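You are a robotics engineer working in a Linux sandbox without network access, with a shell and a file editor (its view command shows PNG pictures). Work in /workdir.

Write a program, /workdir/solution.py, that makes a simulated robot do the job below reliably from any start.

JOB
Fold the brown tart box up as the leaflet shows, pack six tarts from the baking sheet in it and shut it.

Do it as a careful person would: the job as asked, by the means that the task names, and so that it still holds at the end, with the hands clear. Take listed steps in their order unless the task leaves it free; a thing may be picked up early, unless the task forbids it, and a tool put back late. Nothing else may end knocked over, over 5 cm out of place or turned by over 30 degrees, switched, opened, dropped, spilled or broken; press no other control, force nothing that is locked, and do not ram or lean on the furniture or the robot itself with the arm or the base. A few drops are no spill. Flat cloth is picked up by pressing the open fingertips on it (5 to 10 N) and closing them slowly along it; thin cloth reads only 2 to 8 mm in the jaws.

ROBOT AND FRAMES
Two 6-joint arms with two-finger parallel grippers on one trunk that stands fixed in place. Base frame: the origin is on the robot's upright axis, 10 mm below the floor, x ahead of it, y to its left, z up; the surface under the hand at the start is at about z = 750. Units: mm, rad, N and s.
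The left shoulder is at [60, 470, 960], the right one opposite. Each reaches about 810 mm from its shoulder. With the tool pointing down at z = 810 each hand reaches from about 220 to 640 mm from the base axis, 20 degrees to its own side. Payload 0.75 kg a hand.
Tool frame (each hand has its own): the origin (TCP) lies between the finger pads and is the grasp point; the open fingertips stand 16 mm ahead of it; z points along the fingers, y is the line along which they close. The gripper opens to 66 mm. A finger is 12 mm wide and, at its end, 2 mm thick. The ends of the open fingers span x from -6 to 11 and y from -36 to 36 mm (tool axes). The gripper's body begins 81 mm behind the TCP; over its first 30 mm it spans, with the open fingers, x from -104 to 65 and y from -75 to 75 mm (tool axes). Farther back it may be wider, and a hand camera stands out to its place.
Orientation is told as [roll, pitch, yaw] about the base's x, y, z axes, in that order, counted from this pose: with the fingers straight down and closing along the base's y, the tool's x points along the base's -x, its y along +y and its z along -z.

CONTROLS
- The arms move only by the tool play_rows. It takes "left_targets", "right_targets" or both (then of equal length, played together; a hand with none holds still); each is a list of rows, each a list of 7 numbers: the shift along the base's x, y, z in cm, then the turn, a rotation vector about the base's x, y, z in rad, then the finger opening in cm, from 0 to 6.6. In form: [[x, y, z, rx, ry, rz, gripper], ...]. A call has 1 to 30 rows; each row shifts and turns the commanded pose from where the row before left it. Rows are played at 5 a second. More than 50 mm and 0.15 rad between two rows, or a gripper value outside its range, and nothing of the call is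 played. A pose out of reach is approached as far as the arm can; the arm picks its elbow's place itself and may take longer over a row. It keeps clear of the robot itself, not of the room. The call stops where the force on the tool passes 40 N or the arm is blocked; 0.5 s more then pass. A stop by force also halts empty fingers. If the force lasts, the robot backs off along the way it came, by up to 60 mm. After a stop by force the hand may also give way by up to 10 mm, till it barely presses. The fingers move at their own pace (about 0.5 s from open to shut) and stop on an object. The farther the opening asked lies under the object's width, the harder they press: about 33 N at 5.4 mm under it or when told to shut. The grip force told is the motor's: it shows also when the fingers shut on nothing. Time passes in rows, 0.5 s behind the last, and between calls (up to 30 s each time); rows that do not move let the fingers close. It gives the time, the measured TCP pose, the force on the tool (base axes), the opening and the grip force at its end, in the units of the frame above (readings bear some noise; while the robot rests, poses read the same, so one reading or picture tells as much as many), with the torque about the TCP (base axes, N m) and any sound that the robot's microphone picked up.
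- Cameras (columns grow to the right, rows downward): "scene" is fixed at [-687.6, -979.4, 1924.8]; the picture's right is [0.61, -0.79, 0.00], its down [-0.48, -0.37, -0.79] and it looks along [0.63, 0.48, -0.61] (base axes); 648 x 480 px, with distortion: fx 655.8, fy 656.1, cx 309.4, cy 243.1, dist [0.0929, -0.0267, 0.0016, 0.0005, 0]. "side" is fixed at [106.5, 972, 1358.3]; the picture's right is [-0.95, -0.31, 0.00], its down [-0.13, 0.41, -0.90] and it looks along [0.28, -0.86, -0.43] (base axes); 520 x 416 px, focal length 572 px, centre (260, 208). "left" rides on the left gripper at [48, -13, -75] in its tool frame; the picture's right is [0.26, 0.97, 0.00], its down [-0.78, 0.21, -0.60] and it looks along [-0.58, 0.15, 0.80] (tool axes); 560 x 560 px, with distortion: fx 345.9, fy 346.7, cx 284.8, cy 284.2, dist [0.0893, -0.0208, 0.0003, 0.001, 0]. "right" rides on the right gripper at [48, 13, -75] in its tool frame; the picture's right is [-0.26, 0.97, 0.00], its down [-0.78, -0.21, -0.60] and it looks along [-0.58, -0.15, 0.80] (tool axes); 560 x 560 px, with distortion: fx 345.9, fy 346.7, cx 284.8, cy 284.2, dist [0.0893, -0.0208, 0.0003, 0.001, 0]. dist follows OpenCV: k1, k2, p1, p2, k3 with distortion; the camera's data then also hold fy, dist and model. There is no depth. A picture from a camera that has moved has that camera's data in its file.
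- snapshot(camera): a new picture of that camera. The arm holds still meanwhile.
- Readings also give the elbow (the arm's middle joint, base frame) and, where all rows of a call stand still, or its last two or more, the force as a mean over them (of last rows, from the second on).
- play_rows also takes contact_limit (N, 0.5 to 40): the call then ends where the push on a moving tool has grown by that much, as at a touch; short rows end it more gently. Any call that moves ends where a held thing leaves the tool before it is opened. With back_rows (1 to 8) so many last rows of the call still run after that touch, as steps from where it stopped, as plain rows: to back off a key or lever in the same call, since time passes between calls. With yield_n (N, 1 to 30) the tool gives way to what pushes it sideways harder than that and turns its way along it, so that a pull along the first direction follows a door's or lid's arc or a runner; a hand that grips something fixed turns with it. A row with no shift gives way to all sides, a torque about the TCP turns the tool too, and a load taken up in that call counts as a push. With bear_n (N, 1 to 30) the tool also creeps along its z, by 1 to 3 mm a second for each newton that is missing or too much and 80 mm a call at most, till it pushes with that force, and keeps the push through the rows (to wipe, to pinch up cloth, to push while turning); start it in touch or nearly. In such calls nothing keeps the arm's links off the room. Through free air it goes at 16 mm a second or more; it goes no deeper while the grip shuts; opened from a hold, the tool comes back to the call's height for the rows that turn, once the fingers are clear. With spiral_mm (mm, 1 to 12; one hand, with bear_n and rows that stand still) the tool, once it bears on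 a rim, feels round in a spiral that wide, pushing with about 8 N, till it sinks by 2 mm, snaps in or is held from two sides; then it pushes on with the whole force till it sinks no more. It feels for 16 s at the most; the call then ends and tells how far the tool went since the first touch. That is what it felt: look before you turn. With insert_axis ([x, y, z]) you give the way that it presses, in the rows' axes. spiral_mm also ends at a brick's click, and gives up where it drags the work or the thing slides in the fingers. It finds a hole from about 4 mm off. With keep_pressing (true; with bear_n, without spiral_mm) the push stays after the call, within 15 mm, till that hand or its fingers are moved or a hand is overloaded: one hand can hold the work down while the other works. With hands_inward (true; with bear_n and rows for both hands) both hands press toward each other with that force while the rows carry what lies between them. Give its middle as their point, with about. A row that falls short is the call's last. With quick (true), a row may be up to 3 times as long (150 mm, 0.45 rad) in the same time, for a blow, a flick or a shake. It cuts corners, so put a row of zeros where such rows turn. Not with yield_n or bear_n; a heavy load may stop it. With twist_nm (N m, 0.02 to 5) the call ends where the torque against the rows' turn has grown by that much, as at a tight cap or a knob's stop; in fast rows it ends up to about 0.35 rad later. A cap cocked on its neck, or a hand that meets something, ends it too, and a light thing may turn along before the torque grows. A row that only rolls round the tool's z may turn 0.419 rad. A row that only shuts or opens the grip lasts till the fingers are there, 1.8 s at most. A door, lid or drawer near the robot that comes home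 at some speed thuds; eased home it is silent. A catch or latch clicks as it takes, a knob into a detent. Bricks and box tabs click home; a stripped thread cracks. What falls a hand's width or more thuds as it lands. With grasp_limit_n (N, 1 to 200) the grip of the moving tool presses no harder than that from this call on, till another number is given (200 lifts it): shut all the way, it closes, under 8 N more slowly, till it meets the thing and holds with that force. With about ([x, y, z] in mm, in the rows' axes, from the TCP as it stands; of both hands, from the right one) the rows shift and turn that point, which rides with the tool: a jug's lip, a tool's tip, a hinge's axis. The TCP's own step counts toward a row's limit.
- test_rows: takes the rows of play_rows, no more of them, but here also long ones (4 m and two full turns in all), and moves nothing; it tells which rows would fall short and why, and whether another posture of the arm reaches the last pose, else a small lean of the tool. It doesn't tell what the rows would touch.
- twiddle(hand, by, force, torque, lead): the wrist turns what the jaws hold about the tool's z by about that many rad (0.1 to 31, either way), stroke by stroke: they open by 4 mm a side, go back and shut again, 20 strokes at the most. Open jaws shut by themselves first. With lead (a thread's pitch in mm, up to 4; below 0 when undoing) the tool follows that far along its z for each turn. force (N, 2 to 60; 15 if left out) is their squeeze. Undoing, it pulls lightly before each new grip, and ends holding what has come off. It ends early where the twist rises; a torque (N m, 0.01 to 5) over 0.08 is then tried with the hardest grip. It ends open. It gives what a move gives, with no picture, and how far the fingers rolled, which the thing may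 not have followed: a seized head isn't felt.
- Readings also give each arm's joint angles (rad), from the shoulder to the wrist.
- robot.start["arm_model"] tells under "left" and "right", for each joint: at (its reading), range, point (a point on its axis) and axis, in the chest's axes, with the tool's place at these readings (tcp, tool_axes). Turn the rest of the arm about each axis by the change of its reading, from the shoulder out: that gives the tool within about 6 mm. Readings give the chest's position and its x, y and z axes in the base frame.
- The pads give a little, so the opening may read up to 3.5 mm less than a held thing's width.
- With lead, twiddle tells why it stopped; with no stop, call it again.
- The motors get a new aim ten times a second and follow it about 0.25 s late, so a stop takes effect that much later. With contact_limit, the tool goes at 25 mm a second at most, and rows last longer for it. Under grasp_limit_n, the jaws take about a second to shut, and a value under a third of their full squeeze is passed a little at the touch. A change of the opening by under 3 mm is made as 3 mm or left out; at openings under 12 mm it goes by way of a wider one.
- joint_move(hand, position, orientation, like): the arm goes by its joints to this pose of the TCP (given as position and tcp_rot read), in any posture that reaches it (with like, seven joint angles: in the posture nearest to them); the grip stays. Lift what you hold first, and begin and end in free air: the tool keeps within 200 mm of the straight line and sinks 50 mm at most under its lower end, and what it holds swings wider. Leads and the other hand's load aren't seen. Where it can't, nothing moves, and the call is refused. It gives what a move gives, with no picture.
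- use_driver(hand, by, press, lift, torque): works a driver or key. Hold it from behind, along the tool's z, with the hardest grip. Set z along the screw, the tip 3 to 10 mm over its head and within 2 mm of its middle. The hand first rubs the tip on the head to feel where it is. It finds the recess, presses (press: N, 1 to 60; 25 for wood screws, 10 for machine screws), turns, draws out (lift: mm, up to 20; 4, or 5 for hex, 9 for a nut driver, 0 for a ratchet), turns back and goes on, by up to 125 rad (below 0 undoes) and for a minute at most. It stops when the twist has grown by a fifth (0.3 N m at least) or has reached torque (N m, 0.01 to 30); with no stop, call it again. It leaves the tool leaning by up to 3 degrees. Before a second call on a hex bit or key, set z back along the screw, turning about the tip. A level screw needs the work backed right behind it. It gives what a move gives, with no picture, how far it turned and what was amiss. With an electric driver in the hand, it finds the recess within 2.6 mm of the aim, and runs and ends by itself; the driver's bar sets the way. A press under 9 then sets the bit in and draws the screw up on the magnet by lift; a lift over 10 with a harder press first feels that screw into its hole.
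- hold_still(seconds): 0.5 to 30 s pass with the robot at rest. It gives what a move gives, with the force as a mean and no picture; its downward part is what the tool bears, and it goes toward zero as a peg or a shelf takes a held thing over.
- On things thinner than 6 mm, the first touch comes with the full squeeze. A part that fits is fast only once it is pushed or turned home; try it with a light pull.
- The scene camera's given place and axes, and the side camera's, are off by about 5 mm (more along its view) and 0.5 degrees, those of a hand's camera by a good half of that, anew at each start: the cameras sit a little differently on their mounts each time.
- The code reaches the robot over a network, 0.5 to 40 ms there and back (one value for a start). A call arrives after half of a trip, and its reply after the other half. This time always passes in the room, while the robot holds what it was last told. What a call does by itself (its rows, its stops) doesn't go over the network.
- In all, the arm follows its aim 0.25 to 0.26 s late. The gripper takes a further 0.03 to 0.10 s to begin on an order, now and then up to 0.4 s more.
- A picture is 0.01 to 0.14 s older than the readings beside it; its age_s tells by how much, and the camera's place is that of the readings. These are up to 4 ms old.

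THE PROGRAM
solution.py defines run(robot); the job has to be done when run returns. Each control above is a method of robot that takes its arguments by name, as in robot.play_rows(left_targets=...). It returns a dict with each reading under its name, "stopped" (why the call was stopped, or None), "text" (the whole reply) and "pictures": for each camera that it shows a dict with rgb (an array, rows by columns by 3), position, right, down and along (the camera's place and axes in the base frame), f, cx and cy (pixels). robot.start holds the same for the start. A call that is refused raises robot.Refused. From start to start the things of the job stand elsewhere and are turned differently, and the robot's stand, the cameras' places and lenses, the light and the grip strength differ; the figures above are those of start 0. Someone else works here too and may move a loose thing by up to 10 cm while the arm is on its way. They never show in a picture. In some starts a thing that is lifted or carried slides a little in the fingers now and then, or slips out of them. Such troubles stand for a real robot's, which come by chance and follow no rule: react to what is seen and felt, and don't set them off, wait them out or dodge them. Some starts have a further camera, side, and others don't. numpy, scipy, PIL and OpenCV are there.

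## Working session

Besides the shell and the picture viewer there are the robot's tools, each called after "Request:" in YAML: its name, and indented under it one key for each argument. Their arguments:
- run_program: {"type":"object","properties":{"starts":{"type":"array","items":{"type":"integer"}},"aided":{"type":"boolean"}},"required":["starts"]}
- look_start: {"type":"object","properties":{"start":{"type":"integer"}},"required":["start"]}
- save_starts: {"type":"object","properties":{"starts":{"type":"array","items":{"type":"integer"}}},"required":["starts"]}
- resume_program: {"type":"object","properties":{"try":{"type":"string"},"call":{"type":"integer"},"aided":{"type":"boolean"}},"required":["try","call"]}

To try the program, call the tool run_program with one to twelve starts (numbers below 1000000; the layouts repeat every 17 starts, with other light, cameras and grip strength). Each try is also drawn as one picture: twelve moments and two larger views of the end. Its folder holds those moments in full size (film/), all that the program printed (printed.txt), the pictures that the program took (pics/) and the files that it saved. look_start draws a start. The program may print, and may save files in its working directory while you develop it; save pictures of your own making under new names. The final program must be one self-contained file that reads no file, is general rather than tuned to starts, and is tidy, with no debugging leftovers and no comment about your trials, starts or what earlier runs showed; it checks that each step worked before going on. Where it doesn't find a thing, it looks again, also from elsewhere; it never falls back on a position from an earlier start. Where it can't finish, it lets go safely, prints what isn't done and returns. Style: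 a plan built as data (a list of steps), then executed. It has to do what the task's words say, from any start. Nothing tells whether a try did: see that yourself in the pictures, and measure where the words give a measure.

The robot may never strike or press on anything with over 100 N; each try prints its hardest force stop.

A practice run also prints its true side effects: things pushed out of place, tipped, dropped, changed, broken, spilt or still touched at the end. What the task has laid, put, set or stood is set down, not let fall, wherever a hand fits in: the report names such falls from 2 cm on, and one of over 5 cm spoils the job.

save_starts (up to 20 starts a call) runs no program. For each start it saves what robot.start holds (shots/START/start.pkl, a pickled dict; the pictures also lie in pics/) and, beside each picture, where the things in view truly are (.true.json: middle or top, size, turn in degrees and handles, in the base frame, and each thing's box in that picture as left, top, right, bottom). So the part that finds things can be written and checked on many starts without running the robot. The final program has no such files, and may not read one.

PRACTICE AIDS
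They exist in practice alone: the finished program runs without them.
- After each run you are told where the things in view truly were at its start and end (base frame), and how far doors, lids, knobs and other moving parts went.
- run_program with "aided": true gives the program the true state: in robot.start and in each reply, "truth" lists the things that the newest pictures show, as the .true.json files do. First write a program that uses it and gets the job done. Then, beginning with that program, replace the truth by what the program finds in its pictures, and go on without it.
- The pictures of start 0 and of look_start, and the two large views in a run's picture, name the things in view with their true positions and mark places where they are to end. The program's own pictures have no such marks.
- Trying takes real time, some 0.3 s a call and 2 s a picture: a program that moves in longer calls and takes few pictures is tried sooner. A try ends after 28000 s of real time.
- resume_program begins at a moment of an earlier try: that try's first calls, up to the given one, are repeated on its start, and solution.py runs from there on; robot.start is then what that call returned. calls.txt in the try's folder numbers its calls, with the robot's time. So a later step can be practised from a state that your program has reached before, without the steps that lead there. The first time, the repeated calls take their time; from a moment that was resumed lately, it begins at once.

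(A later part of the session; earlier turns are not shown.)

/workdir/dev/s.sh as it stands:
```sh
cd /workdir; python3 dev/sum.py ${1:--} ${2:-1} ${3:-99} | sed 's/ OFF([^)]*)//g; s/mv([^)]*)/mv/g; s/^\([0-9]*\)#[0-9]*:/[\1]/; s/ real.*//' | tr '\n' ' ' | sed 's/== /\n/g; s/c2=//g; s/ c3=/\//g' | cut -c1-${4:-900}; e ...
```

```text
truly, at the start (base frame, mm): brown tart box middle [403.0, -92.0, 746.0], turned 166.0 degrees; tart middle [402.0, 291.0, 759.0], turned -9.0 degrees; brown tart box inside top [402.0, -94.0, 748.0], turned 166.0 degrees; tart middle [411.0, 215.0, 759.0], turned -83.0 degrees; tart middle [486.0, 301.0, 759.0], turned 28.0 degrees; tart middle [477.0, 377.0, 759.0], turned 102.0 degrees; tart middle [495.0, 225.0, 759.0], turned -46.0 degrees; tart middle [393.0, 367.0, 759.0], turned 65.0 degrees; baking sheet middle [444.0, 296.0, 750.0], turned 7.0 degrees; brown tart box right front ear middle [301.0, 44.0, 746.0], turned to -0.0 degrees (shut 90.0, open 0.0); brown tart box right side middle [275.0, -60.0, 746.0], turned to 0.0 degrees (shut 90.0, open 0.0); brown tart box front wall middle [429.0, 12.0, 746.0], turned to -0.0 degrees (shut 90.0, open 0.0); brown tart box wall top middle [436.0, 40.0, 746.0], turned to -0.0 degrees (shut 90.0, open 0.0); brown tart box inner wall middle [442.0, 68.0, 746.0], turned to -0.0 degrees (shut 90.0, open 0.0); brown tart box right back ear middle [249.0, -164.0, 746.0], turned to 0.0 degrees (shut 90.0, open 0.0); brown tart box back wall middle [377.0, -196.0, 746.0], turned to -0.0 degrees (shut 90.0, open 0.0)
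truly, at the end (base frame, mm): brown tart box middle [429.0, -283.0, 746.0], turned 173.0 degrees; tart middle [402.0, 291.0, 759.0], turned -9.0 degrees; brown tart box inside top [428.0, -284.0, 748.0], turned 173.0 degrees; tart middle [411.0, 215.0, 759.0], turned -83.0 degrees; tart middle [486.0, 301.0, 759.0], turned 28.0 degrees; tart middle [477.0, 377.0, 759.0], turned 102.0 degrees; tart middle [495.0, 225.0, 759.0], turned -46.0 degrees; tart middle [393.0, 367.0, 759.0], turned 65.0 degrees; brown tart box inner wall middle [439.0, -195.0, 799.0], turned to 84.8 degrees (shut 90.0, open 0.0); brown tart box wall top middle [442.0, -171.0, 791.0], turned to 31.5 degrees (shut 90.0, open 0.0); brown tart box front wall middle [440.0, -186.0, 767.0], turned to 52.8 degrees (shut 90.0, open 0.0); brown tart box left front ear middle [515.0, -213.0, 772.0], turned to 86.7 degrees (shut 90.0, open 0.0); brown tart box right front ear middle [360.0, -193.0, 774.0], turned to 84.7 degrees (shut 90.0, open 0.0); brown tart box left side middle [535.0, -295.0, 772.0], turned to 89.0 degrees (shut 90.0, open 0.0); brown tart box right side middle [321.0, -270.0, 772.0], turned to 86.0 degrees (shut 90.0, open 0.0); brown tart box left back ear middle [497.0, -375.0, 772.0], turned to 80.0 degrees (shut 90.0, open 0.0)
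truly, parts that move: brown tart box right front ear turns from 90 (shut) to 0 (open) degrees: -0 at the start, -17 to 150.1 on the way, 84.7 at the end; brown tart box right side turns from 90 (shut) to 0 (open) degrees: 0 at the start, 0 to 142.4 on the way, 86 at the end; brown tart box front wall turns from 90 (shut) to 0 (open) degrees: -0 at the start, -0.1 to 90.6 on the way, 52.8 at the end; brown tart box wall top turns from 90 (shut) to 0 (open) degrees: -0 at the start, -0 to 59.2 on the way, 31.5 at the end; brown tart box inner wall turns from 90 (shut) to 0 (open) degrees: -0 at the start, -0 to 150 on the way, 84.8 at the end; brown tart box right back ear turns from 90 (shut) to 0 (open) degrees: 0 at the start, -17 to 141.4 on the way, 79.6 at the end; brown tart box back wall turns from 90 (shut) to 0 (open) degrees: -0 at the start, -0.4 to 0.4 on the way, -0 at the end; brown tart box right lid wing turns from 90 (shut) to 0 (open) degrees: 0 at the start, 0 to 1 on the way, 0.9 at the end

start 31: the program ran to its end; ended at 3512 s after 2086 calls; force stops 0; side effects: none; picture: runs/081_start31/film.png
truly, at the start (base frame, mm): brown tart box middle [276.0, -85.0, 744.0], turned 166.0 degrees; tart middle [488.0, 234.0, 758.0], turned -17.0 degrees; brown tart box inside top [276.0, -87.0, 746.0], turned 166.0 degrees; tart middle [372.0, 255.0, 758.0], turned 20.0 degrees; tart middle [423.0, 186.0, 758.0], turned -54.0 degrees; tart middle [322.0, 324.0, 758.0], turned 94.0 degrees; tart middle [438.0, 303.0, 758.0], turned 57.0 degrees; tart middle [387.0, 372.0, 758.0], turned 131.0 degrees; brown tart box front wall middle [302.0, 19.0, 744.0], turned to -0.0 degrees (shut 90.0, open 0.0); brown tart box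 wall top middle [309.0, 47.0, 744.0], turned to -0.0 degrees (shut 90.0, open 0.0); brown tart box inner wall middle [316.0, 74.0, 744.0], turned to -0.0 degrees (shut 90.0, open 0.0); brown tart box left front ear middle [431.0, -13.0, 744.0], turned to -0.0 degrees (shut 90.0, open 0.0); brown tart box left side middle [405.0, -117.0, 744.0], turned to 0.0 degrees (shut 90.0, open 0.0); baking sheet middle [405.0, 279.0, 748.0], turned 36.0 degrees; brown tart box back wall middle [250.0, -189.0, 744.0], turned to -0.0 degrees (shut 90.0, open 0.0); brown tart box left back ear middle [379.0, -221.0, 744.0], turned to 0.0 degrees (shut 90.0, open 0.0)
truly, at the end (base frame, mm): brown tart box middle [353.0, -35.0, 744.0], turned -180.0 degrees; tart middle [412.0, -73.0, 757.0], turned 20.0 degrees; brown tart box inside top [353.0, -37.0, 746.0], turned -180.0 degrees; tart middle [292.0, -69.0, 757.0], turned 51.0 degrees; tart middle [356.0, -71.0, 757.0], turned 67.0 degrees; tart middle [411.0, -7.0, 757.0], turned -17.0 degrees; tart middle [290.0, -7.0, 757.0], turned 95.0 degrees; tart middle [352.0, -8.0, 757.0], turned -43.0 degrees; baking sheet middle [405.0, 279.0, 748.0], turned 36.0 degrees; brown tart box left back ear middle [431.0, -113.0, 770.0], turned to 89.6 degrees (shut 90.0, open 0.0); brown tart box back wall middle [353.0, -118.0, 770.0], turned to 87.7 degrees (shut 90.0, open 0.0); tart box leaflet middle [691.0, -110.0, 875.0], turned -90.0 degrees; brown tart box left lid wing middle [454.0, -39.0, 772.0], turned to 90.5 degrees (shut 90.0, open 0.0); brown tart box left side middle [459.0, -35.0, 770.0], turned to 89.7 degrees (shut 90.0, open 0.0); brown tart box right back ear middle [275.0, -114.0, 770.0], turned to 89.5 degrees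 (shut 90.0, open 0.0); brown tart box lid middle [353.0, -42.0, 792.0], turned to 94.8 degrees (shut 90.0, open 0.0)
truly, parts that move: brown tart box front wall turns from 90 (shut) to 0 (open) degrees: -0 at the start, -1.7 to 90.6 on the way, 89.6 at the end; brown tart box wall top turns from 90 (shut) to 0 (open) degrees: -0 at the start, -3.5 to 81.1 on the way, 79.2 at the end; brown tart box inner wall turns from 90 (shut) to 0 (open) degrees: -0 at the start, -0 to 150 on the way, 99.8 at the end; brown tart box left front ear turns from 90 (shut) to 0 (open) degrees: -0 at the start, -50.7 to 132.6 on the way, 89.6 at the end; brown tart box left side turns from 90 (shut) to 0 (open) degrees: 0 at the start, 0 to 152.5 on the way, 89.7 at the end; brown tart box back wall turns from 90 (shut) to 0 (open) degrees: -0 at the start, -0.3 to 89.4 on the way, 87.7 at the end; brown tart box left back ear turns from 90 (shut) to 0 (open) degrees: 0 at the start, -50.6 to 163.3 on the way, 89.6 at the end; brown tart box lid turns from 90 (shut) to 0 (open) degrees: -0 at the start, -0.3 to 94.8 on the way, 94.8 at the end

start 32: the program ran to its end; ended at 2150 s after 1279 calls; force stops 1, the hardest at 40 N; side effects: none; picture: runs/081_start32/film.png
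truly, at the start (base frame, mm): brown tart box middle [346.0, -71.0, 735.0], turned 162.0 degrees; tart middle [367.0, 355.0, 749.0], turned 88.0 degrees; brown tart box inside top [346.0, -73.0, 737.0], turned 162.0 degrees; tart middle [274.0, 240.0, 749.0], turned -124.0 degrees; tart middle [426.0, 307.0, 749.0], turned 51.0 degrees; tart middle [333.0, 192.0, 749.0], turned -161.0 degrees; tart middle [320.0, 298.0, 749.0], turned 162.0 degrees; tart middle [380.0, 250.0, 749.0], turned 125.0 degrees; brown tart box right front ear middle [254.0, 72.0, 735.0], turned to -0.0 degrees (shut 90.0, open 0.0); brown tart box right side middle [220.0, -30.0, 735.0], turned to 0.0 degrees (shut 90.0, open 0.0); brown tart box front wall middle [379.0, 31.0, 735.0], turned to -0.0 degrees (shut 90.0, open 0.0); brown tart box wall top middle [388.0, 59.0, 735.0], turned to -0.0 degrees (shut 90.0, open 0.0); brown tart box inner wall middle [397.0, 86.0, 735.0], turned to -0.0 degrees (shut 90.0, open 0.0); brown tart box right back ear middle [188.0, -132.0, 735.0], turned to 0.0 degrees (shut 90.0, open 0.0); brown tart box back wall middle [313.0, -173.0, 735.0], turned to -0.0 degrees (shut 90.0, open 0.0); brown tart box left front ear middle [505.0, -9.0, 735.0], turned to -0.0 degrees (shut 90.0, open 0.0)
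truly, at the end (base frame, mm): brown tart box middle [436.0, -243.0, 736.0], turned 167.0 degrees; tart middle [367.0, 356.0, 749.0], turned 88.0 degrees; brown tart box inside top [436.0, -244.0, 737.0], turned 167.0 degrees; tart middle [274.0, 240.0, 749.0], turned -124.0 degrees; tart middle [426.0, 308.0, 749.0], turned 51.0 degrees; tart middle [333.0, 193.0, 749.0], turned -161.0 degrees; tart middle [320.0, 298.0, 749.0], turned 162.0 degrees; tart middle [380.0, 250.0, 749.0], turned 125.0 degrees; brown tart box inner wall middle [455.0, -156.0, 787.0], turned to 85.1 degrees (shut 90.0, open 0.0); brown tart box wall top middle [461.0, -132.0, 779.0], turned to 32.2 degrees (shut 90.0, open 0.0); brown tart box front wall middle [457.0, -148.0, 756.0], turned to 52.5 degrees (shut 90.0, open 0.0); brown tart box left front ear middle [531.0, -181.0, 763.0], turned to 84.9 degrees (shut 90.0, open 0.0); brown tart box right front ear middle [377.0, -148.0, 762.0], turned to 87.3 degrees (shut 90.0, open 0.0); brown tart box right side middle [331.0, -219.0, 761.0], turned to 87.8 degrees (shut 90.0, open 0.0); brown tart box left side middle [542.0, -266.0, 761.0], turned to 86.8 degrees (shut 90.0, open 0.0); brown tart box right back ear middle [342.0, -304.0, 762.0], turned to 85.8 degrees (shut 90.0, open 0.0)
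truly, parts that move: brown tart box right front ear turns from 90 (shut) to 0 (open) degrees: -0 at the start, -39.5 to 151 on the way, 87.3 at the end; brown tart box right side turns from 90 (shut) to 0 (open) degrees: 0 at the start, 0 to 149.5 on the way, 87.8 at the end; brown tart box front wall turns from 90 (shut) to 0 (open) degrees: -0 at the start, -0.2 to 90.6 on the way, 52.5 at the end; brown tart box wall top turns from 90 (shut) to 0 (open) degrees: -0 at the start, -0.3 to 61 on the way, 32.2 at the end; brown tart box inner wall turns from 90 (shut) to 0 (open) degrees: -0 at the start, -0.2 to 151.7 on the way, 85.1 at the end; brown tart box right back ear turns from 90 (shut) to 0 (open) degrees: 0 at the start, -39.4 to 151.3 on the way, 85.8 at the end; brown tart box back wall turns from 90 (shut) to 0 (open) degrees: -0 at the start, -0.3 to 0.2 on the way, -0 at the end; brown tart box left front ear turns from 90 (shut) to 0 (open) degrees: -0 at the start, -31.7 to 134.2 on the way, 84.9 at the end

start 33: the program ran to its end; ended at 984 s after 576 calls; force stops 1, the hardest at 40 N; side effects: none; picture: runs/081_start33/film.png
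truly, at the start (base frame, mm): brown tart box middle [419.0, -265.0, 742.0], turned -170.0 degrees; tart middle [476.0, 145.0, 756.0], turned -79.0 degrees; brown tart box inside top [420.0, -267.0, 744.0], turned -170.0 degrees; tart middle [440.0, 40.0, 756.0], turned -116.0 degrees; tart middle [405.0, 109.0, 756.0], turned -153.0 degrees; tart middle [511.0, 77.0, 756.0], turned -42.0 degrees; tart middle [582.0, 113.0, 756.0], turned 32.0 degrees; tart middle [547.0, 181.0, 756.0], turned -5.0 degrees; brown tart box front wall middle [402.0, -160.0, 742.0], turned to -0.0 degrees (shut 90.0, open 0.0); brown tart box wall top middle [397.0, -131.0, 742.0], turned to -0.0 degrees (shut 90.0, open 0.0); brown tart box right front ear middle [271.0, -181.0, 742.0], turned to -0.0 degrees (shut 90.0, open 0.0); brown tart box inner wall middle [392.0, -103.0, 742.0], turned to -0.0 degrees (shut 90.0, open 0.0); brown tart box right side middle [289.0, -287.0, 742.0], turned to 0.0 degrees (shut 90.0, open 0.0); brown tart box left front ear middle [532.0, -137.0, 742.0], turned to -0.0 degrees (shut 90.0, open 0.0); brown tart box back wall middle [437.0, -371.0, 742.0], turned to -0.0 degrees (shut 90.0, open 0.0); brown tart box left side middle [550.0, -243.0, 742.0], turned to 0.0 degrees (shut 90.0, open 0.0)
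truly, at the end (base frame, mm): brown tart box middle [443.0, -229.0, 743.0], turned -179.0 degrees; tart middle [476.0, 145.0, 756.0], turned -79.0 degrees; brown tart box inside top [443.0, -230.0, 744.0], turned -179.0 degrees; tart middle [440.0, 40.0, 756.0], turned -116.0 degrees; tart middle [405.0, 109.0, 756.0], turned -153.0 degrees; tart middle [511.0, 77.0, 756.0], turned -42.0 degrees; tart middle [582.0, 113.0, 756.0], turned 32.0 degrees; tart middle [547.0, 181.0, 756.0], turned -5.0 degrees; brown tart box left back ear middle [564.0, -330.0, 768.0], turned to -23.8 degrees (shut 90.0, open 0.0); brown tart box back wall middle [445.0, -336.0, 743.0], turned to -0.0 degrees (shut 90.0, open 0.0); brown tart box lid middle [447.0, -438.0, 742.0], turned to 0.0 degrees (shut 90.0, open 0.0); brown tart box left lid wing middle [569.0, -438.0, 743.0], turned to 0.1 degrees (shut 90.0, open 0.0); brown tart box left side middle [550.0, -226.0, 768.0], turned to 88.5 degrees (shut 90.0, open 0.0); brown tart box lid flap middle [450.0, -535.0, 743.0], turned to 0.0 degrees (shut 90.0, open 0.0); brown tart box right back ear middle [317.0, -338.0, 755.0], turned to 0.0 degrees (shut 90.0, open 0.0); brown tart box right lid wing middle [326.0, -444.0, 743.0], turned to 0.1 degrees (shut 90.0, open 0.0)
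truly, parts that move: brown tart box front wall turns from 90 (shut) to 0 (open) degrees: -0 at the start, -0 to 0.2 on the way, 0.1 at the end; brown tart box wall top turns from 90 (shut) to 0 (open) degrees: -0 at the start, -0 to -0 on the way, -0 at the end; brown tart box right front ear turns from 90 (shut) to 0 (open) degrees: -0 at the start, -0 to -0 on the way, 0 at the end; brown tart box inner wall turns from 90 (shut) to 0 (open) degrees: -0 at the start, -0 to -0 on the way, -0 at the end; brown tart box right side turns from 90 (shut) to 0 (open) degrees: 0 at the start, 0 to 67.2 on the way, 30.5 at the end; brown tart box left front ear turns from 90 (shut) to 0 (open) degrees: -0 at the start, -49.5 to -0 on the way, -23.8 at the end; brown tart box back wall turns from 90 (shut) to 0 (open) degrees: -0 at the start, -0 to -0 on the way, -0 at the end; brown tart box left side turns from 90 (shut) to 0 (open) degrees: 0 at the start, 0 to 152.2 on the way, 88.5 at the end

start 37: the program ran to its end; ended at 3335 s after 2032 calls; force stops 0; side effects: none; picture: runs/081_start37/film.png
truly, at the start (base frame, mm): brown tart box middle [368.0, -193.0, 733.0], turned 163.0 degrees; tart middle [423.0, 132.0, 746.0], turned -90.0 degrees; brown tart box inside top [367.0, -195.0, 734.0], turned 163.0 degrees; tart middle [501.0, 281.0, 746.0], turned 95.0 degrees; tart middle [424.0, 207.0, 746.0], turned -16.0 degrees; tart middle [500.0, 131.0, 746.0], turned -53.0 degrees; tart middle [500.0, 206.0, 746.0], turned 21.0 degrees; tart middle [424.0, 281.0, 746.0], turned 58.0 degrees; baking sheet middle [462.0, 206.0, 736.0], turned 0.0 degrees; brown tart box front wall middle [399.0, -90.0, 733.0], turned to -0.0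 degrees (shut 90.0, open 0.0); brown tart box wall top middle [407.0, -63.0, 733.0], turned to -0.0 degrees (shut 90.0, open 0.0); brown tart box right front ear middle [272.0, -52.0, 733.0], turned to -0.0 degrees (shut 90.0, open 0.0); brown tart box inner wall middle [415.0, -36.0, 733.0], turned to -0.0 degrees (shut 90.0, open 0.0); brown tart box right side middle [241.0, -155.0, 733.0], turned to 0.0 degrees (shut 90.0, open 0.0); brown tart box left front ear middle [525.0, -128.0, 733.0], turned to -0.0 degrees (shut 90.0, open 0.0); brown tart box back wall middle [337.0, -296.0, 733.0], turned to -0.0 degrees (shut 90.0, open 0.0)
truly, at the end (base frame, mm): brown tart box middle [354.0, -26.0, 733.0], turned -178.0 degrees; tart middle [416.0, -63.0, 745.0], turned -16.0 degrees; brown tart box inside top [354.0, -28.0, 734.0], turned -178.0 degrees; tart middle [296.0, -60.0, 745.0], turned 16.0 degrees; tart middle [355.0, -58.0, 745.0], turned 67.0 degrees; tart middle [412.0, 0.0, 745.0], turned 16.0 degrees; tart middle [293.0, 0.0, 745.0], turned -53.0 degrees; tart middle [352.0, -1.0, 745.0], turned -90.0 degrees; tart box leaflet middle [652.0, -289.0, 864.0], turned -94.0 degrees; brown tart box left back ear middle [434.0, -102.0, 758.0], turned to 89.5 degrees (shut 90.0, open 0.0); brown tart box back wall middle [356.0, -109.0, 758.0], turned to 87.5 degrees (shut 90.0, open 0.0); brown tart box left lid wing middle [455.0, -27.0, 763.0], turned to 90.7 degrees (shut 90.0, open 0.0); brown tart box left side middle [460.0, -23.0, 758.0], turned to 90.3 degrees (shut 90.0, open 0.0); brown tart box right back ear middle [278.0, -107.0, 758.0], turned to 89.4 degrees (shut 90.0, open 0.0); brown tart box lid middle [354.0, -33.0, 783.0],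 turned to 93.0 degrees (shut 90.0, open 0.0); baking sheet middle [462.0, 206.0, 736.0], turned 0.0 degrees
truly, parts that move: brown tart box front wall turns from 90 (shut) to 0 (open) degrees: -0 at the start, -2.2 to 90.6 on the way, 89.5 at the end; brown tart box wall top turns from 90 (shut) to 0 (open) degrees: -0 at the start, -3.7 to 80 on the way, 79.6 at the end; brown tart box right front ear turns from 90 (shut) to 0 (open) degrees: -0 at the start, -49 to 135.8 on the way, 89.6 at the end; brown tart box inner wall turns from 90 (shut) to 0 (open) degrees: -0 at the start, -0 to 148.6 on the way, 99.4 at the end; brown tart box right side turns from 90 (shut) to 0 (open) degrees: 0 at the start, 0 to 152.4 on the way, 89.5 at the end; brown tart box left front ear turns from 90 (shut) to 0 (open) degrees: -0 at the start, -15.7 to 135.8 on the way, 89.6 at the end; brown tart box back wall turns from 90 (shut) to 0 (open) degrees: -0 at the start, -0.3 to 90.5 on the way, 87.5 at the end; brown tart box right back ear turns from 90 (shut) to 0 (open) degrees: 0 at the start, -48.9 to 158 on the way, 89.4 at the end

start 43: the program ran to its end; ended at 1705 s after 1104 calls; force stops 0; side effects: none; picture: runs/081_start43/film.png
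truly, at the start (base frame, mm): brown tart box middle [338.0, -264.0, 744.0], turned -152.0 degrees; tart middle [428.0, 162.0, 757.0], turned -171.0 degrees; brown tart box inside top [339.0, -266.0, 746.0], turned -152.0 degrees; tart middle [325.0, 196.0, 757.0], turned 152.0 degrees; tart middle [397.0, 229.0, 757.0], turned 115.0 degrees; tart middle [356.0, 129.0, 757.0], turned -134.0 degrees; tart middle [459.0, 95.0, 757.0], turned -97.0 degrees; tart middle [386.0, 62.0, 757.0], turned -60.0 degrees; brown tart box left front ear middle [405.0, -108.0, 744.0], turned to -0.0 degrees (shut 90.0, open 0.0); brown tart box left side middle [455.0, -203.0, 744.0], turned to 0.0 degrees (shut 90.0, open 0.0); brown tart box front wall middle [289.0, -169.0, 744.0], turned to -0.0 degrees (shut 90.0, open 0.0); brown tart box wall top middle [275.0, -144.0, 744.0], turned to -0.0 degrees (shut 90.0, open 0.0); brown tart box inner wall middle [262.0, -118.0, 744.0], turned to -0.0 degrees (shut 90.0, open 0.0); brown tart box left back ear middle [505.0, -297.0, 744.0], turned to 0.0 degrees (shut 90.0, open 0.0); brown tart box back wall middle [388.0, -359.0, 744.0], turned to -0.0 degrees (shut 90.0, open 0.0); brown tart box right front ear middle [172.0, -230.0, 744.0], turned to -0.0 degrees (shut 90.0, open 0.0)
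truly, at the end (base frame, mm): brown tart box middle [478.0, -321.0, 744.0], turned -178.0 degrees; tart middle [459.0, 172.0, 757.0], turned -156.0 degrees; brown tart box inside top [478.0, -323.0, 746.0], turned -178.0 degrees; tart middle [351.0, 177.0, 757.0], turned 167.0 degrees; tart middle [412.0, 229.0, 757.0], turned 130.0 degrees; tart middle [398.0, 121.0, 757.0], turned -119.0 degrees; tart middle [507.0, 115.0, 757.0], turned -82.0 degrees; tart middle [446.0, 64.0, 757.0], turned -45.0 degrees; brown tart box right front ear middle [389.0, -243.0, 777.0], turned to 83.3 degrees (shut 90.0, open 0.0); brown tart box inner wall middle [472.0, -157.0, 744.0], turned to -0.3 degrees (shut 90.0, open 0.0); brown tart box wall top middle [473.0, -185.0, 744.0], turned to 0.5 degrees (shut 90.0, open 0.0); brown tart box front wall middle [474.0, -214.0, 744.0], turned to -0.0 degrees (shut 90.0, open 0.0); baking sheet middle [429.0, 146.0, 748.0], turned -140.0 degrees; brown tart box right side middle [364.0, -326.0, 769.0], turned to 73.5 degrees (shut 90.0, open 0.0); brown tart box left front ear middle [555.0, -234.0, 773.0], turned to 76.6 degrees (shut 90.0, open 0.0); brown tart box right back ear middle [394.0, -406.0, 777.0], turned to 83.6 degrees (shut 90.0, open 0.0)
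truly, parts that move: brown tart box left front ear turns from 90 (shut) to 0 (open) degrees: -0 at the start, -21.2 to 136.2 on the way, 76.6 at the end; brown tart box left side turns from 90 (shut) to 0 (open) degrees: 0 at the start, 0 to 144.4 on the way, 83.7 at the end; brown tart box front wall turns from 90 (shut) to 0 (open) degrees: -0 at the start, -0.1 to 0.5 on the way, -0 at the end; brown tart box wall top turns from 90 (shut) to 0 (open) degrees: -0 at the start, -0 to 12.1 on the way, 0.5 at the end; brown tart box inner wall turns from 90 (shut) to 0 (open) degrees: -0 at the start, -0.5 to 13.7 on the way, -0.3 at the end; brown tart box left back ear turns from 90 (shut) to 0 (open) degrees: 0 at the start, -21.2 to 145.3 on the way, 82.8 at the end; brown tart box back wall turns from 90 (shut) to 0 (open) degrees: -0 at the start, -0.4 to 0.1 on the way, -0 at the end; brown tart box right front ear turns from 90 (shut) to 0 (open) degrees: -0 at the start, -57.2 to 145.9 on the way, 83.3 at the end
```

```bash
cd /workdir; sh dev/s.sh 081 1 6 520 | sed 's/FS=//g; s/NS=//g'; echo ------; sh dev/s.sh 081 7 13 420 | sed -E 's/-?[0-9]+\((-?[0-9]+)\)/\1/g'
```

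```text
081_start19 [1] 2; 9; 32; 82;  [2] mv 0; 2; 11; 27; mv 27; 54; 84;  [3] mv FFE=-2; #456!49N BACK FFE=78;  [4] mv NFE=-6; NFE=94(86);  [5] FBE=82;  [6] mv NBE=-6; NBE=84; FAILED the fold does not hold end #1158 t=1657 
081_start21 [1] 7; 24; 54; 81;  [2] mv 0; 3; 7; 10; mv 10; 32; 81; mv 81; 92;  [3] mv FFE=0; FFE=77;  [4] mv NFE=-35; 84(74) NFE=83 NBE=-31(-16) 62/448; FFE=84(77) NFE=83;  [5] mv FBE=-1; FBE=83;  [6] mv NBE=-26; NBE=83; end #1848 t=3029 
081_start22 [1] mv 0; 0; 6; 6; 10; 30; 56; 56 233/361; 56; mv 56; 56; 86;  [2] mv 0; 1; 6; 27; 55; mv 55; 84;  [3] FFE=75;  [4] NFE=86;  [5] FBE=84;  [6] NBE=84; end #1976 t=3434 
081_start23 [1] #136!40N BACK 9; 34; 83;  [2] mv 0; 0; 8; 29; mv 29; 54; 80; 91;  [3] mv FFE=-3; FFE=77;  [4] mv NFE=-29; #448!40N BACK NFE=88(55) NBE=-29(-11) 35/476; NFE=55; mv NFE=55; NFE=86;  [5] mv FBE=-3; FBE=83;  [6] mv NBE=-17; NBE=84; FAILED the fold does not hold end #1430 t=2503 
081_start24 [1] 4; 17; 46(42); 81;  [2] mv 0; 0; 0; 0; 4; 11; 34; 77; mv 77; 88;  [3] mv FFE=1; FFE=78;  [4] mv NFE=-21; 89(73) NFE=84 68/484; NFE=84;  [5] FBE=83;  [6] mv NBE=-16; NBE=83; FAILED the fold does not hold end #1589 t=2573 
081_start25 [1] mv 0; 8; 27; 54; 79; 90;  [2] mv 0; 13; 38; 84;  [3] FFE=80;  [4] NFE=87;  [5] FBE=82 NFE=93(86);  [6] NBE=83; end #1736 t=3013 
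081_start29 [1] mv 0; 4; 17; 38; 80; 89 FBE=2(-24);  [2] mv FBE=3(-24) 0; FBE=4(-24) 8; FBE=4(-24) 24; FBE=4(-24) 49; mv FBE=2(-24) 48; FBE=3(-24) 48; FBE=4(-24) 83;  [3] FFE=79;  [4] NFE=87;  [5] FBE=81 NFE=94(87);  [6] NBE=81; NBE=81; FAILED the fold does not hold end #1341 t=2358 
081_start31 [1] 1; 5; 10; 29; mv 29; 54; mv 54; 81; 89;  [2] mv 0; 4; 13; 31; mv 31; 78; 87;  [3] mv FFE=-25; FFE=76;  [4] NFE=93(88);  [5] FBE=83;  [6] NBE=82; end #2086 t=3512 
081_start32 [1] 4; 8; 26; mv 26; 49; 86;  [2] mv 0; 1; 9; 31; 76; 87;  [3] mv FFE=-13; FFE=77;  [4] NFE=92(88);  [5] FBE=81;  [6] NBE=87; FAILED the fold does not hold end #1279 t=2150 
081_start33 [1] mv 0; 8; 14; 37; 80; 89;  [2] mv 0; 2; 14; #414!40N BACK('the hand is held up') 30; BACK('the hand is held up') 30; BACK('the hand is held up') 30; BACK('the hand is held up') 30; BACK('the hand is held up') 30; BACK('the hand is held up') 30; BACK('the hand is held up') 30; BACK('the hand is held up') 30; BACK('the hand is held up') 30; BACK('the hand is held up') 34(30); BACK('the hand is held up') 30; BACK('the hand is held up') 30; B
081_start37 [1] mv 0; 4; 10; 30; 83;  [2] mv 0; 0; 0; 0; 0; 0; 9(5); mv 5; 24; mv 24; 47; mv 46; 80; mv 80; 89;  [3] mv FFE=-3; FFE=78;  [4] mv NFE=-22; 93(78) NFE=24(74) 82/433; NFE=74;  [5] FBE=80;  [6] mv NBE=-17; NBE=85; end #2032 t=3335 
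081_start43 [1] mv 0; 7; 26; 52; mv 52; 83;  [2] mv 0; 6; 23; 47; 80; 90;  [3] FFE=78;  [4] 89(80) NFE=64(59) 29/452; NFE=59; NFE=84; NFE=84;  [5] FBE=83;  [6] mv NBE=-24; NBE=84; FAILED the fold does not hold end #1104 t=1705 

------

081_start19 [7] mv 0/0; 0/-0; 0/-0; 0/-0; mv 0/-0; 0/-0; 0/-0; 0/-0; 0/-0; mv 0/-0; 0/-0; 0/-0 NBE=83; 1/0; FAILED the fold does not hold end #1158 t=1657 
081_start21 [7] mv 0/0; 0/5; 0/18;  [8] -0/26; mv -0/26; -0/31; -0/34; 0/44;  [9] 1/66;  [10] mv 1/66; 2/87;  [11] c1=15 1/88; c1=35 1/88;  [12] 1/88 NS=91;  [13] 1/88 FS=82; end #1848 t=3029 
081_start22 [7] 0/1; 0/10 NBE=83; 1/25 NBE=83;  [8] 0/37 NBE=83; 0/46 NBE=83;  [9] 1/67 NBE=83;  [10] 2/87 NBE=83;  [11] c1=16 1/87; c1=27 1/88; c1=44 1/83;  [12] 1/83 NS=85;  [13] 1/83 FS=86; end #1976 t=3434 
081_start23 [7] mv 0/0; 0/8; 0/8; mv 0/8; 0/22;  [8] -0/30; -0/34; mv -0/34; 0/36; 0/44;  [9] 1/66;  [10] 2/87;  [11] c1=15 1/88; mv c1=15 1/88; c1=32 2/88; c1=49 1/81;  [12]  [13] 1/81 FS=83; FAILED the fold does not hold end #1430 t=2503 
081_start24 [7] 0/0; 0/-0; 0/3; mv 0/3; 0/7; 0/22;  [8] -0/30; mv -0/30; 0/43;  [9] 1/67;  [10] 1/86;  [11] c1=14 1/86; c1=34 2/86; mv c1=33 2/86; c1=43 2/78;  [12] 2/78 NS=89;  [13] 2/78 FS=82; FAILED the fold does not hold end #1589 t=2573 
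081_start25 [7] 0/0; 0/10; 0/22;  [8] 0/35; 0/44;  [9] 1/66;  [10] 2/87;  [11] c1=15 1/87; c1=32 1/87; c1=49 1/81;  [12] 1/81 NS=85;  [13] 1/81 FS=90; end #1736 t=3013 
081_start29 [7] mv 0/0; 0/2; 0/7; 0/23;  [8] 0/36; 0/45;  [9] 1/66;  [10] 2/87;  [11] c1=15 1/87; c1=31 2/87; c1=48 1/83;  [12] 1/83 NS=84;  [13] 1/83 FS=89; FAILED the fold does not hold end #1341 t=2358 
081_start31 [7] 0/9; 0/26;  [8] -0/30; -0/33; -0/46;  [9] 1/66;  [10] 2/87;  [11] c1=16 1/88; c1=33 2/88; c1=49 1/82;  [12] 1/82 NS=87;  [13] 1/82 FS=89 FFE=86; end #2086 t=3512 
081_start32 [7] #589!40N BACK 0/-0; 0/0; 1/16; -0/33;  [8] 0/43;  [9] 1/67;  [10] 1/88;  [11] c1=16 1/88; c1=33 1/89; c1=48 1/81;  [12] 1/81 NS=88;  [13] 1/81 FS=86; FAILED the fold does not hold end #1279 t=2150 
081_start33 FAILED the fold does not hold end #576 t=984 
081_start37 [7] 0/10; 0/23;  [8] mv 0/23; -2/21; -0/29; -0/33; mv -0/32; -0/46;  [9] 1/66;  [10] 2/86;  [11] c1=16 1/86; mv c1=14 1/86 NBE=84; c1=28 2/87 NBE=84; c1=48 1/83 NBE=84;  [12] mv 1/83 NS=76; 1/83 NS=89;  [13] 1/83 FS=83; end #2032 t=3335 
081_start43 [7] 1/-0; 0/-0; 0/0; 0/-0; 0/-0; 0/-0; 0/-0; 0/-0; mv 0/-0; 0/-0; 0/-0; FAILED the fold does not hold end #1104 t=1705 
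```

```bash
cd /workdir; sh dev/s.sh 081 14 23 1500 | sed -E 's/-?[0-9]+\((-?[0-9]+)\)/\1/g' | cut -c1-700
```

```text
081_start19 FAILED the fold does not hold end #1158 t=1657 
081_start21 [14] mv c1=31 1/88; c1=48 1/88; #1094 heard: click, click c1=90 80/99;  [15]  [16] mv FW=0; FW=0; FW=10; FW=38; FW=93;  [17] mv NW=0; NW=4; NW=12; NW=47; NW=96;  [18] flap=10; flap=41; flap=57;  [19] mv FBE=82; FBE=93;  [20] mv NBE=82; NBE=96;  [21] c4=24;  [22] mv ; T0 T1 T2 T3 T4 T5 T6  [23] c4=88 lid=95 flap=85 NBE=90; end #1848 t=3029 
081_start22 [14] mv c1=42 1/83; c1=48 1/88 FS=82 NS=68 52/574; c1=48 1/88; c1=47 1/88; mv c1=46 1/88; gl19/86 BACK('the box has moved') c1=48 2/88; gl20/85 c1=53 38/80; c1=53 40/77; c1=53 40/77; #1333 heard: click, click c1=90 80/99 NFE=90;  [15]  [16] mv FW=0; FW=12; FW=40; FW=95;  [17] NW=13; NW=44; NW=97;  [18] flap=11; flap=37; flap=58;  [19] FBE=96;  [20] NBE=94;  [21] mv c4=0; c4=27;  [22] mv ; T0 T1 T1 T2 T3 T5 T5  [23] c4=88 lid=95 flap=85; end #1976 t=3434 
081_start23 [14] mv c1=48 1/81; c1=49 2/88; c1=53 38/79; c1=53 38/79; c1=53 38/79; c1=53 38/79; mv c1=52 38/78; c1=53 38/78 FFE=85; c1=53 38/78; mv c1=52 38/78; c1=53 38/79 FFE=85; FAILED the fold does not hold end #1430 t=2503 
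081_start24 [14] mv c1=41 2/78; c1=51 1/86; c1=53 39/76; gl8/93 BACK('the box has moved') c1=53 39/75; mv c1=52 39/75; c1=53 40/77; gl1/91 BACK('the box has moved') c1=53 39/74; mv c1=52 39/74; gl6/87 BACK('the box has moved') c1=53 38/75; gl10/87 #1504 right hand out of reach, approached as f BACK('the arm fell short') c1=53 39/77; mv c1=52 39/77; c1=53 40/77; FAILED the fold does not hold end #1589 t=2573 
081_start25 [14] mv c1=47 1/81; c1=49 2/88; c1=53 38/80; c1=53 38/80; c1=53 38/80; #1049 heard: click, click c1=90 80/99 NFE=90;  [15]  [16] mv FW=0; FW=10; FW=37; FW=93;  [17] mv NW=0; NW=7; NW=38; NW=95;  [18] flap=17; flap=43; flap=56;  [19] mv FBE=81; FBE=95;  [20] NBE=97;  [21] mv c4=-0; c4=26;  [22] stay(-1001) mv ; stay(-5) stay(5) T0 T1 T1 T2 T3 T4 T6 TART:the tart is not where it was') T6  [23] mv c4=25 lid=-1 flap=56; c4=88 lid=94 flap=86 NBE=90; end #1736 t=3013 
081_start29 [14] mv c1=47 1/83; c1=49 1/88; c1=53 31/85; BACK('the hand is held up') c1=53 31/85; BACK('the hand is held up') c1=53 31/85; mv c1=52 31/85; BACK('the hand is held up') c1=53 31/85; c1=53 31/85; mv c1=52 31/85; BACK('the hand is held up') c1=53 32/85; c1=53 32/85; FAILED the fold does not hold end #1341 t=2358 
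081_start31 [14] mv c1=47 1/82; c1=50 2/88; gl15/90 BACK('the box has moved') c1=49 2/88 NFE=87; c1=49 2/88; gl15/88 #1073 right hand out of reach, approached as f BACK('the arm fell short') c1=52 24/88; gl12/88 c1=52 38/80; c1=52 38/80; c1=52 38/79; c1=52 38/80; #1355 heard: click, click c1=90 80/99 NFE=90;  [15]  [16] mv FW=0; FW=2; FW=21; FW=53; FW=98;  [17] mv NW=0; NW=8; NW=37; NW=92;  [18] flap=2; flap=21; flap=57;  [19] FBE=95;  [20] NBE=94;  [21] mv c4=-0; c4=28;  [22] mv ; T0 T1 T1 T2 T3 T4 T5  [23] c4=88 lid=95 flap=85 FBE=90; end #2086 t=3512 
081_start32 [14] mv c1=46 1/81; c1=49 1/89; gl1/100 BACK('the box has moved') c1=48 2/89; mv c1=48 2/89; gl19/80 BACK('the box has moved') c1=49 1/89; gl2/88 BACK('the hand is held up') c1=38 1/89 FFE=77 NBE=86; c1=38 1/89; mv c1=39 1/89; gl1/98 BACK('the box has moved') c1=49 2/89; mv c1=49 2/89; gl16/89 BACK('the box has moved') c1=50 2/89 FFE=83 NFE=87 409/665; c1=50 2/89 FFE=83 NFE=87; mv c1=49 2/89 FFE=84; BACK('the box has moved') c1=50 2/89 FFE=83; gl21/82 c1=52 32/85 FFE=85; FAILED the fold does not hold end #1279 t=2150 
081_start33 FAILED the fold does not hold end #576 t=984 
081_start37 [14] mv c1=44 1/83; c1=50 1/87; gl12/100 BACK('the box has moved') c1=50 2/87; mv c1=49 2/86 FFE=82 NFE=82 NW=1; gl14/89 BACK('the box has moved') c1=50 2/87 FFE=82 NFE=83 NW=1; gl17/89 #1348 heard: click, click c1=90 80/99 NW=1;  [15]  [16] mv FW=0 NW=1; FW=12 NW=1; FW=41 NW=1; FW=96;  [17] mv NW=1; NW=10; NW=37; NW=86;  [18] flap=9; flap=37; flap=58;  [19] mv FBE=79; FBE=96;  [20] NBE=92;  [21] mv c4=0; c4=27 FW=91;  [22] mv ; T0 T1 T1 T3 TART:the tart cannot be carried on') T2 T4 T5 T6  [23] c4=88 lid=93 flap=87; end #2032 t=3335 
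081_start43 FAILED the fold does not hold end #1104 t=1705 
```

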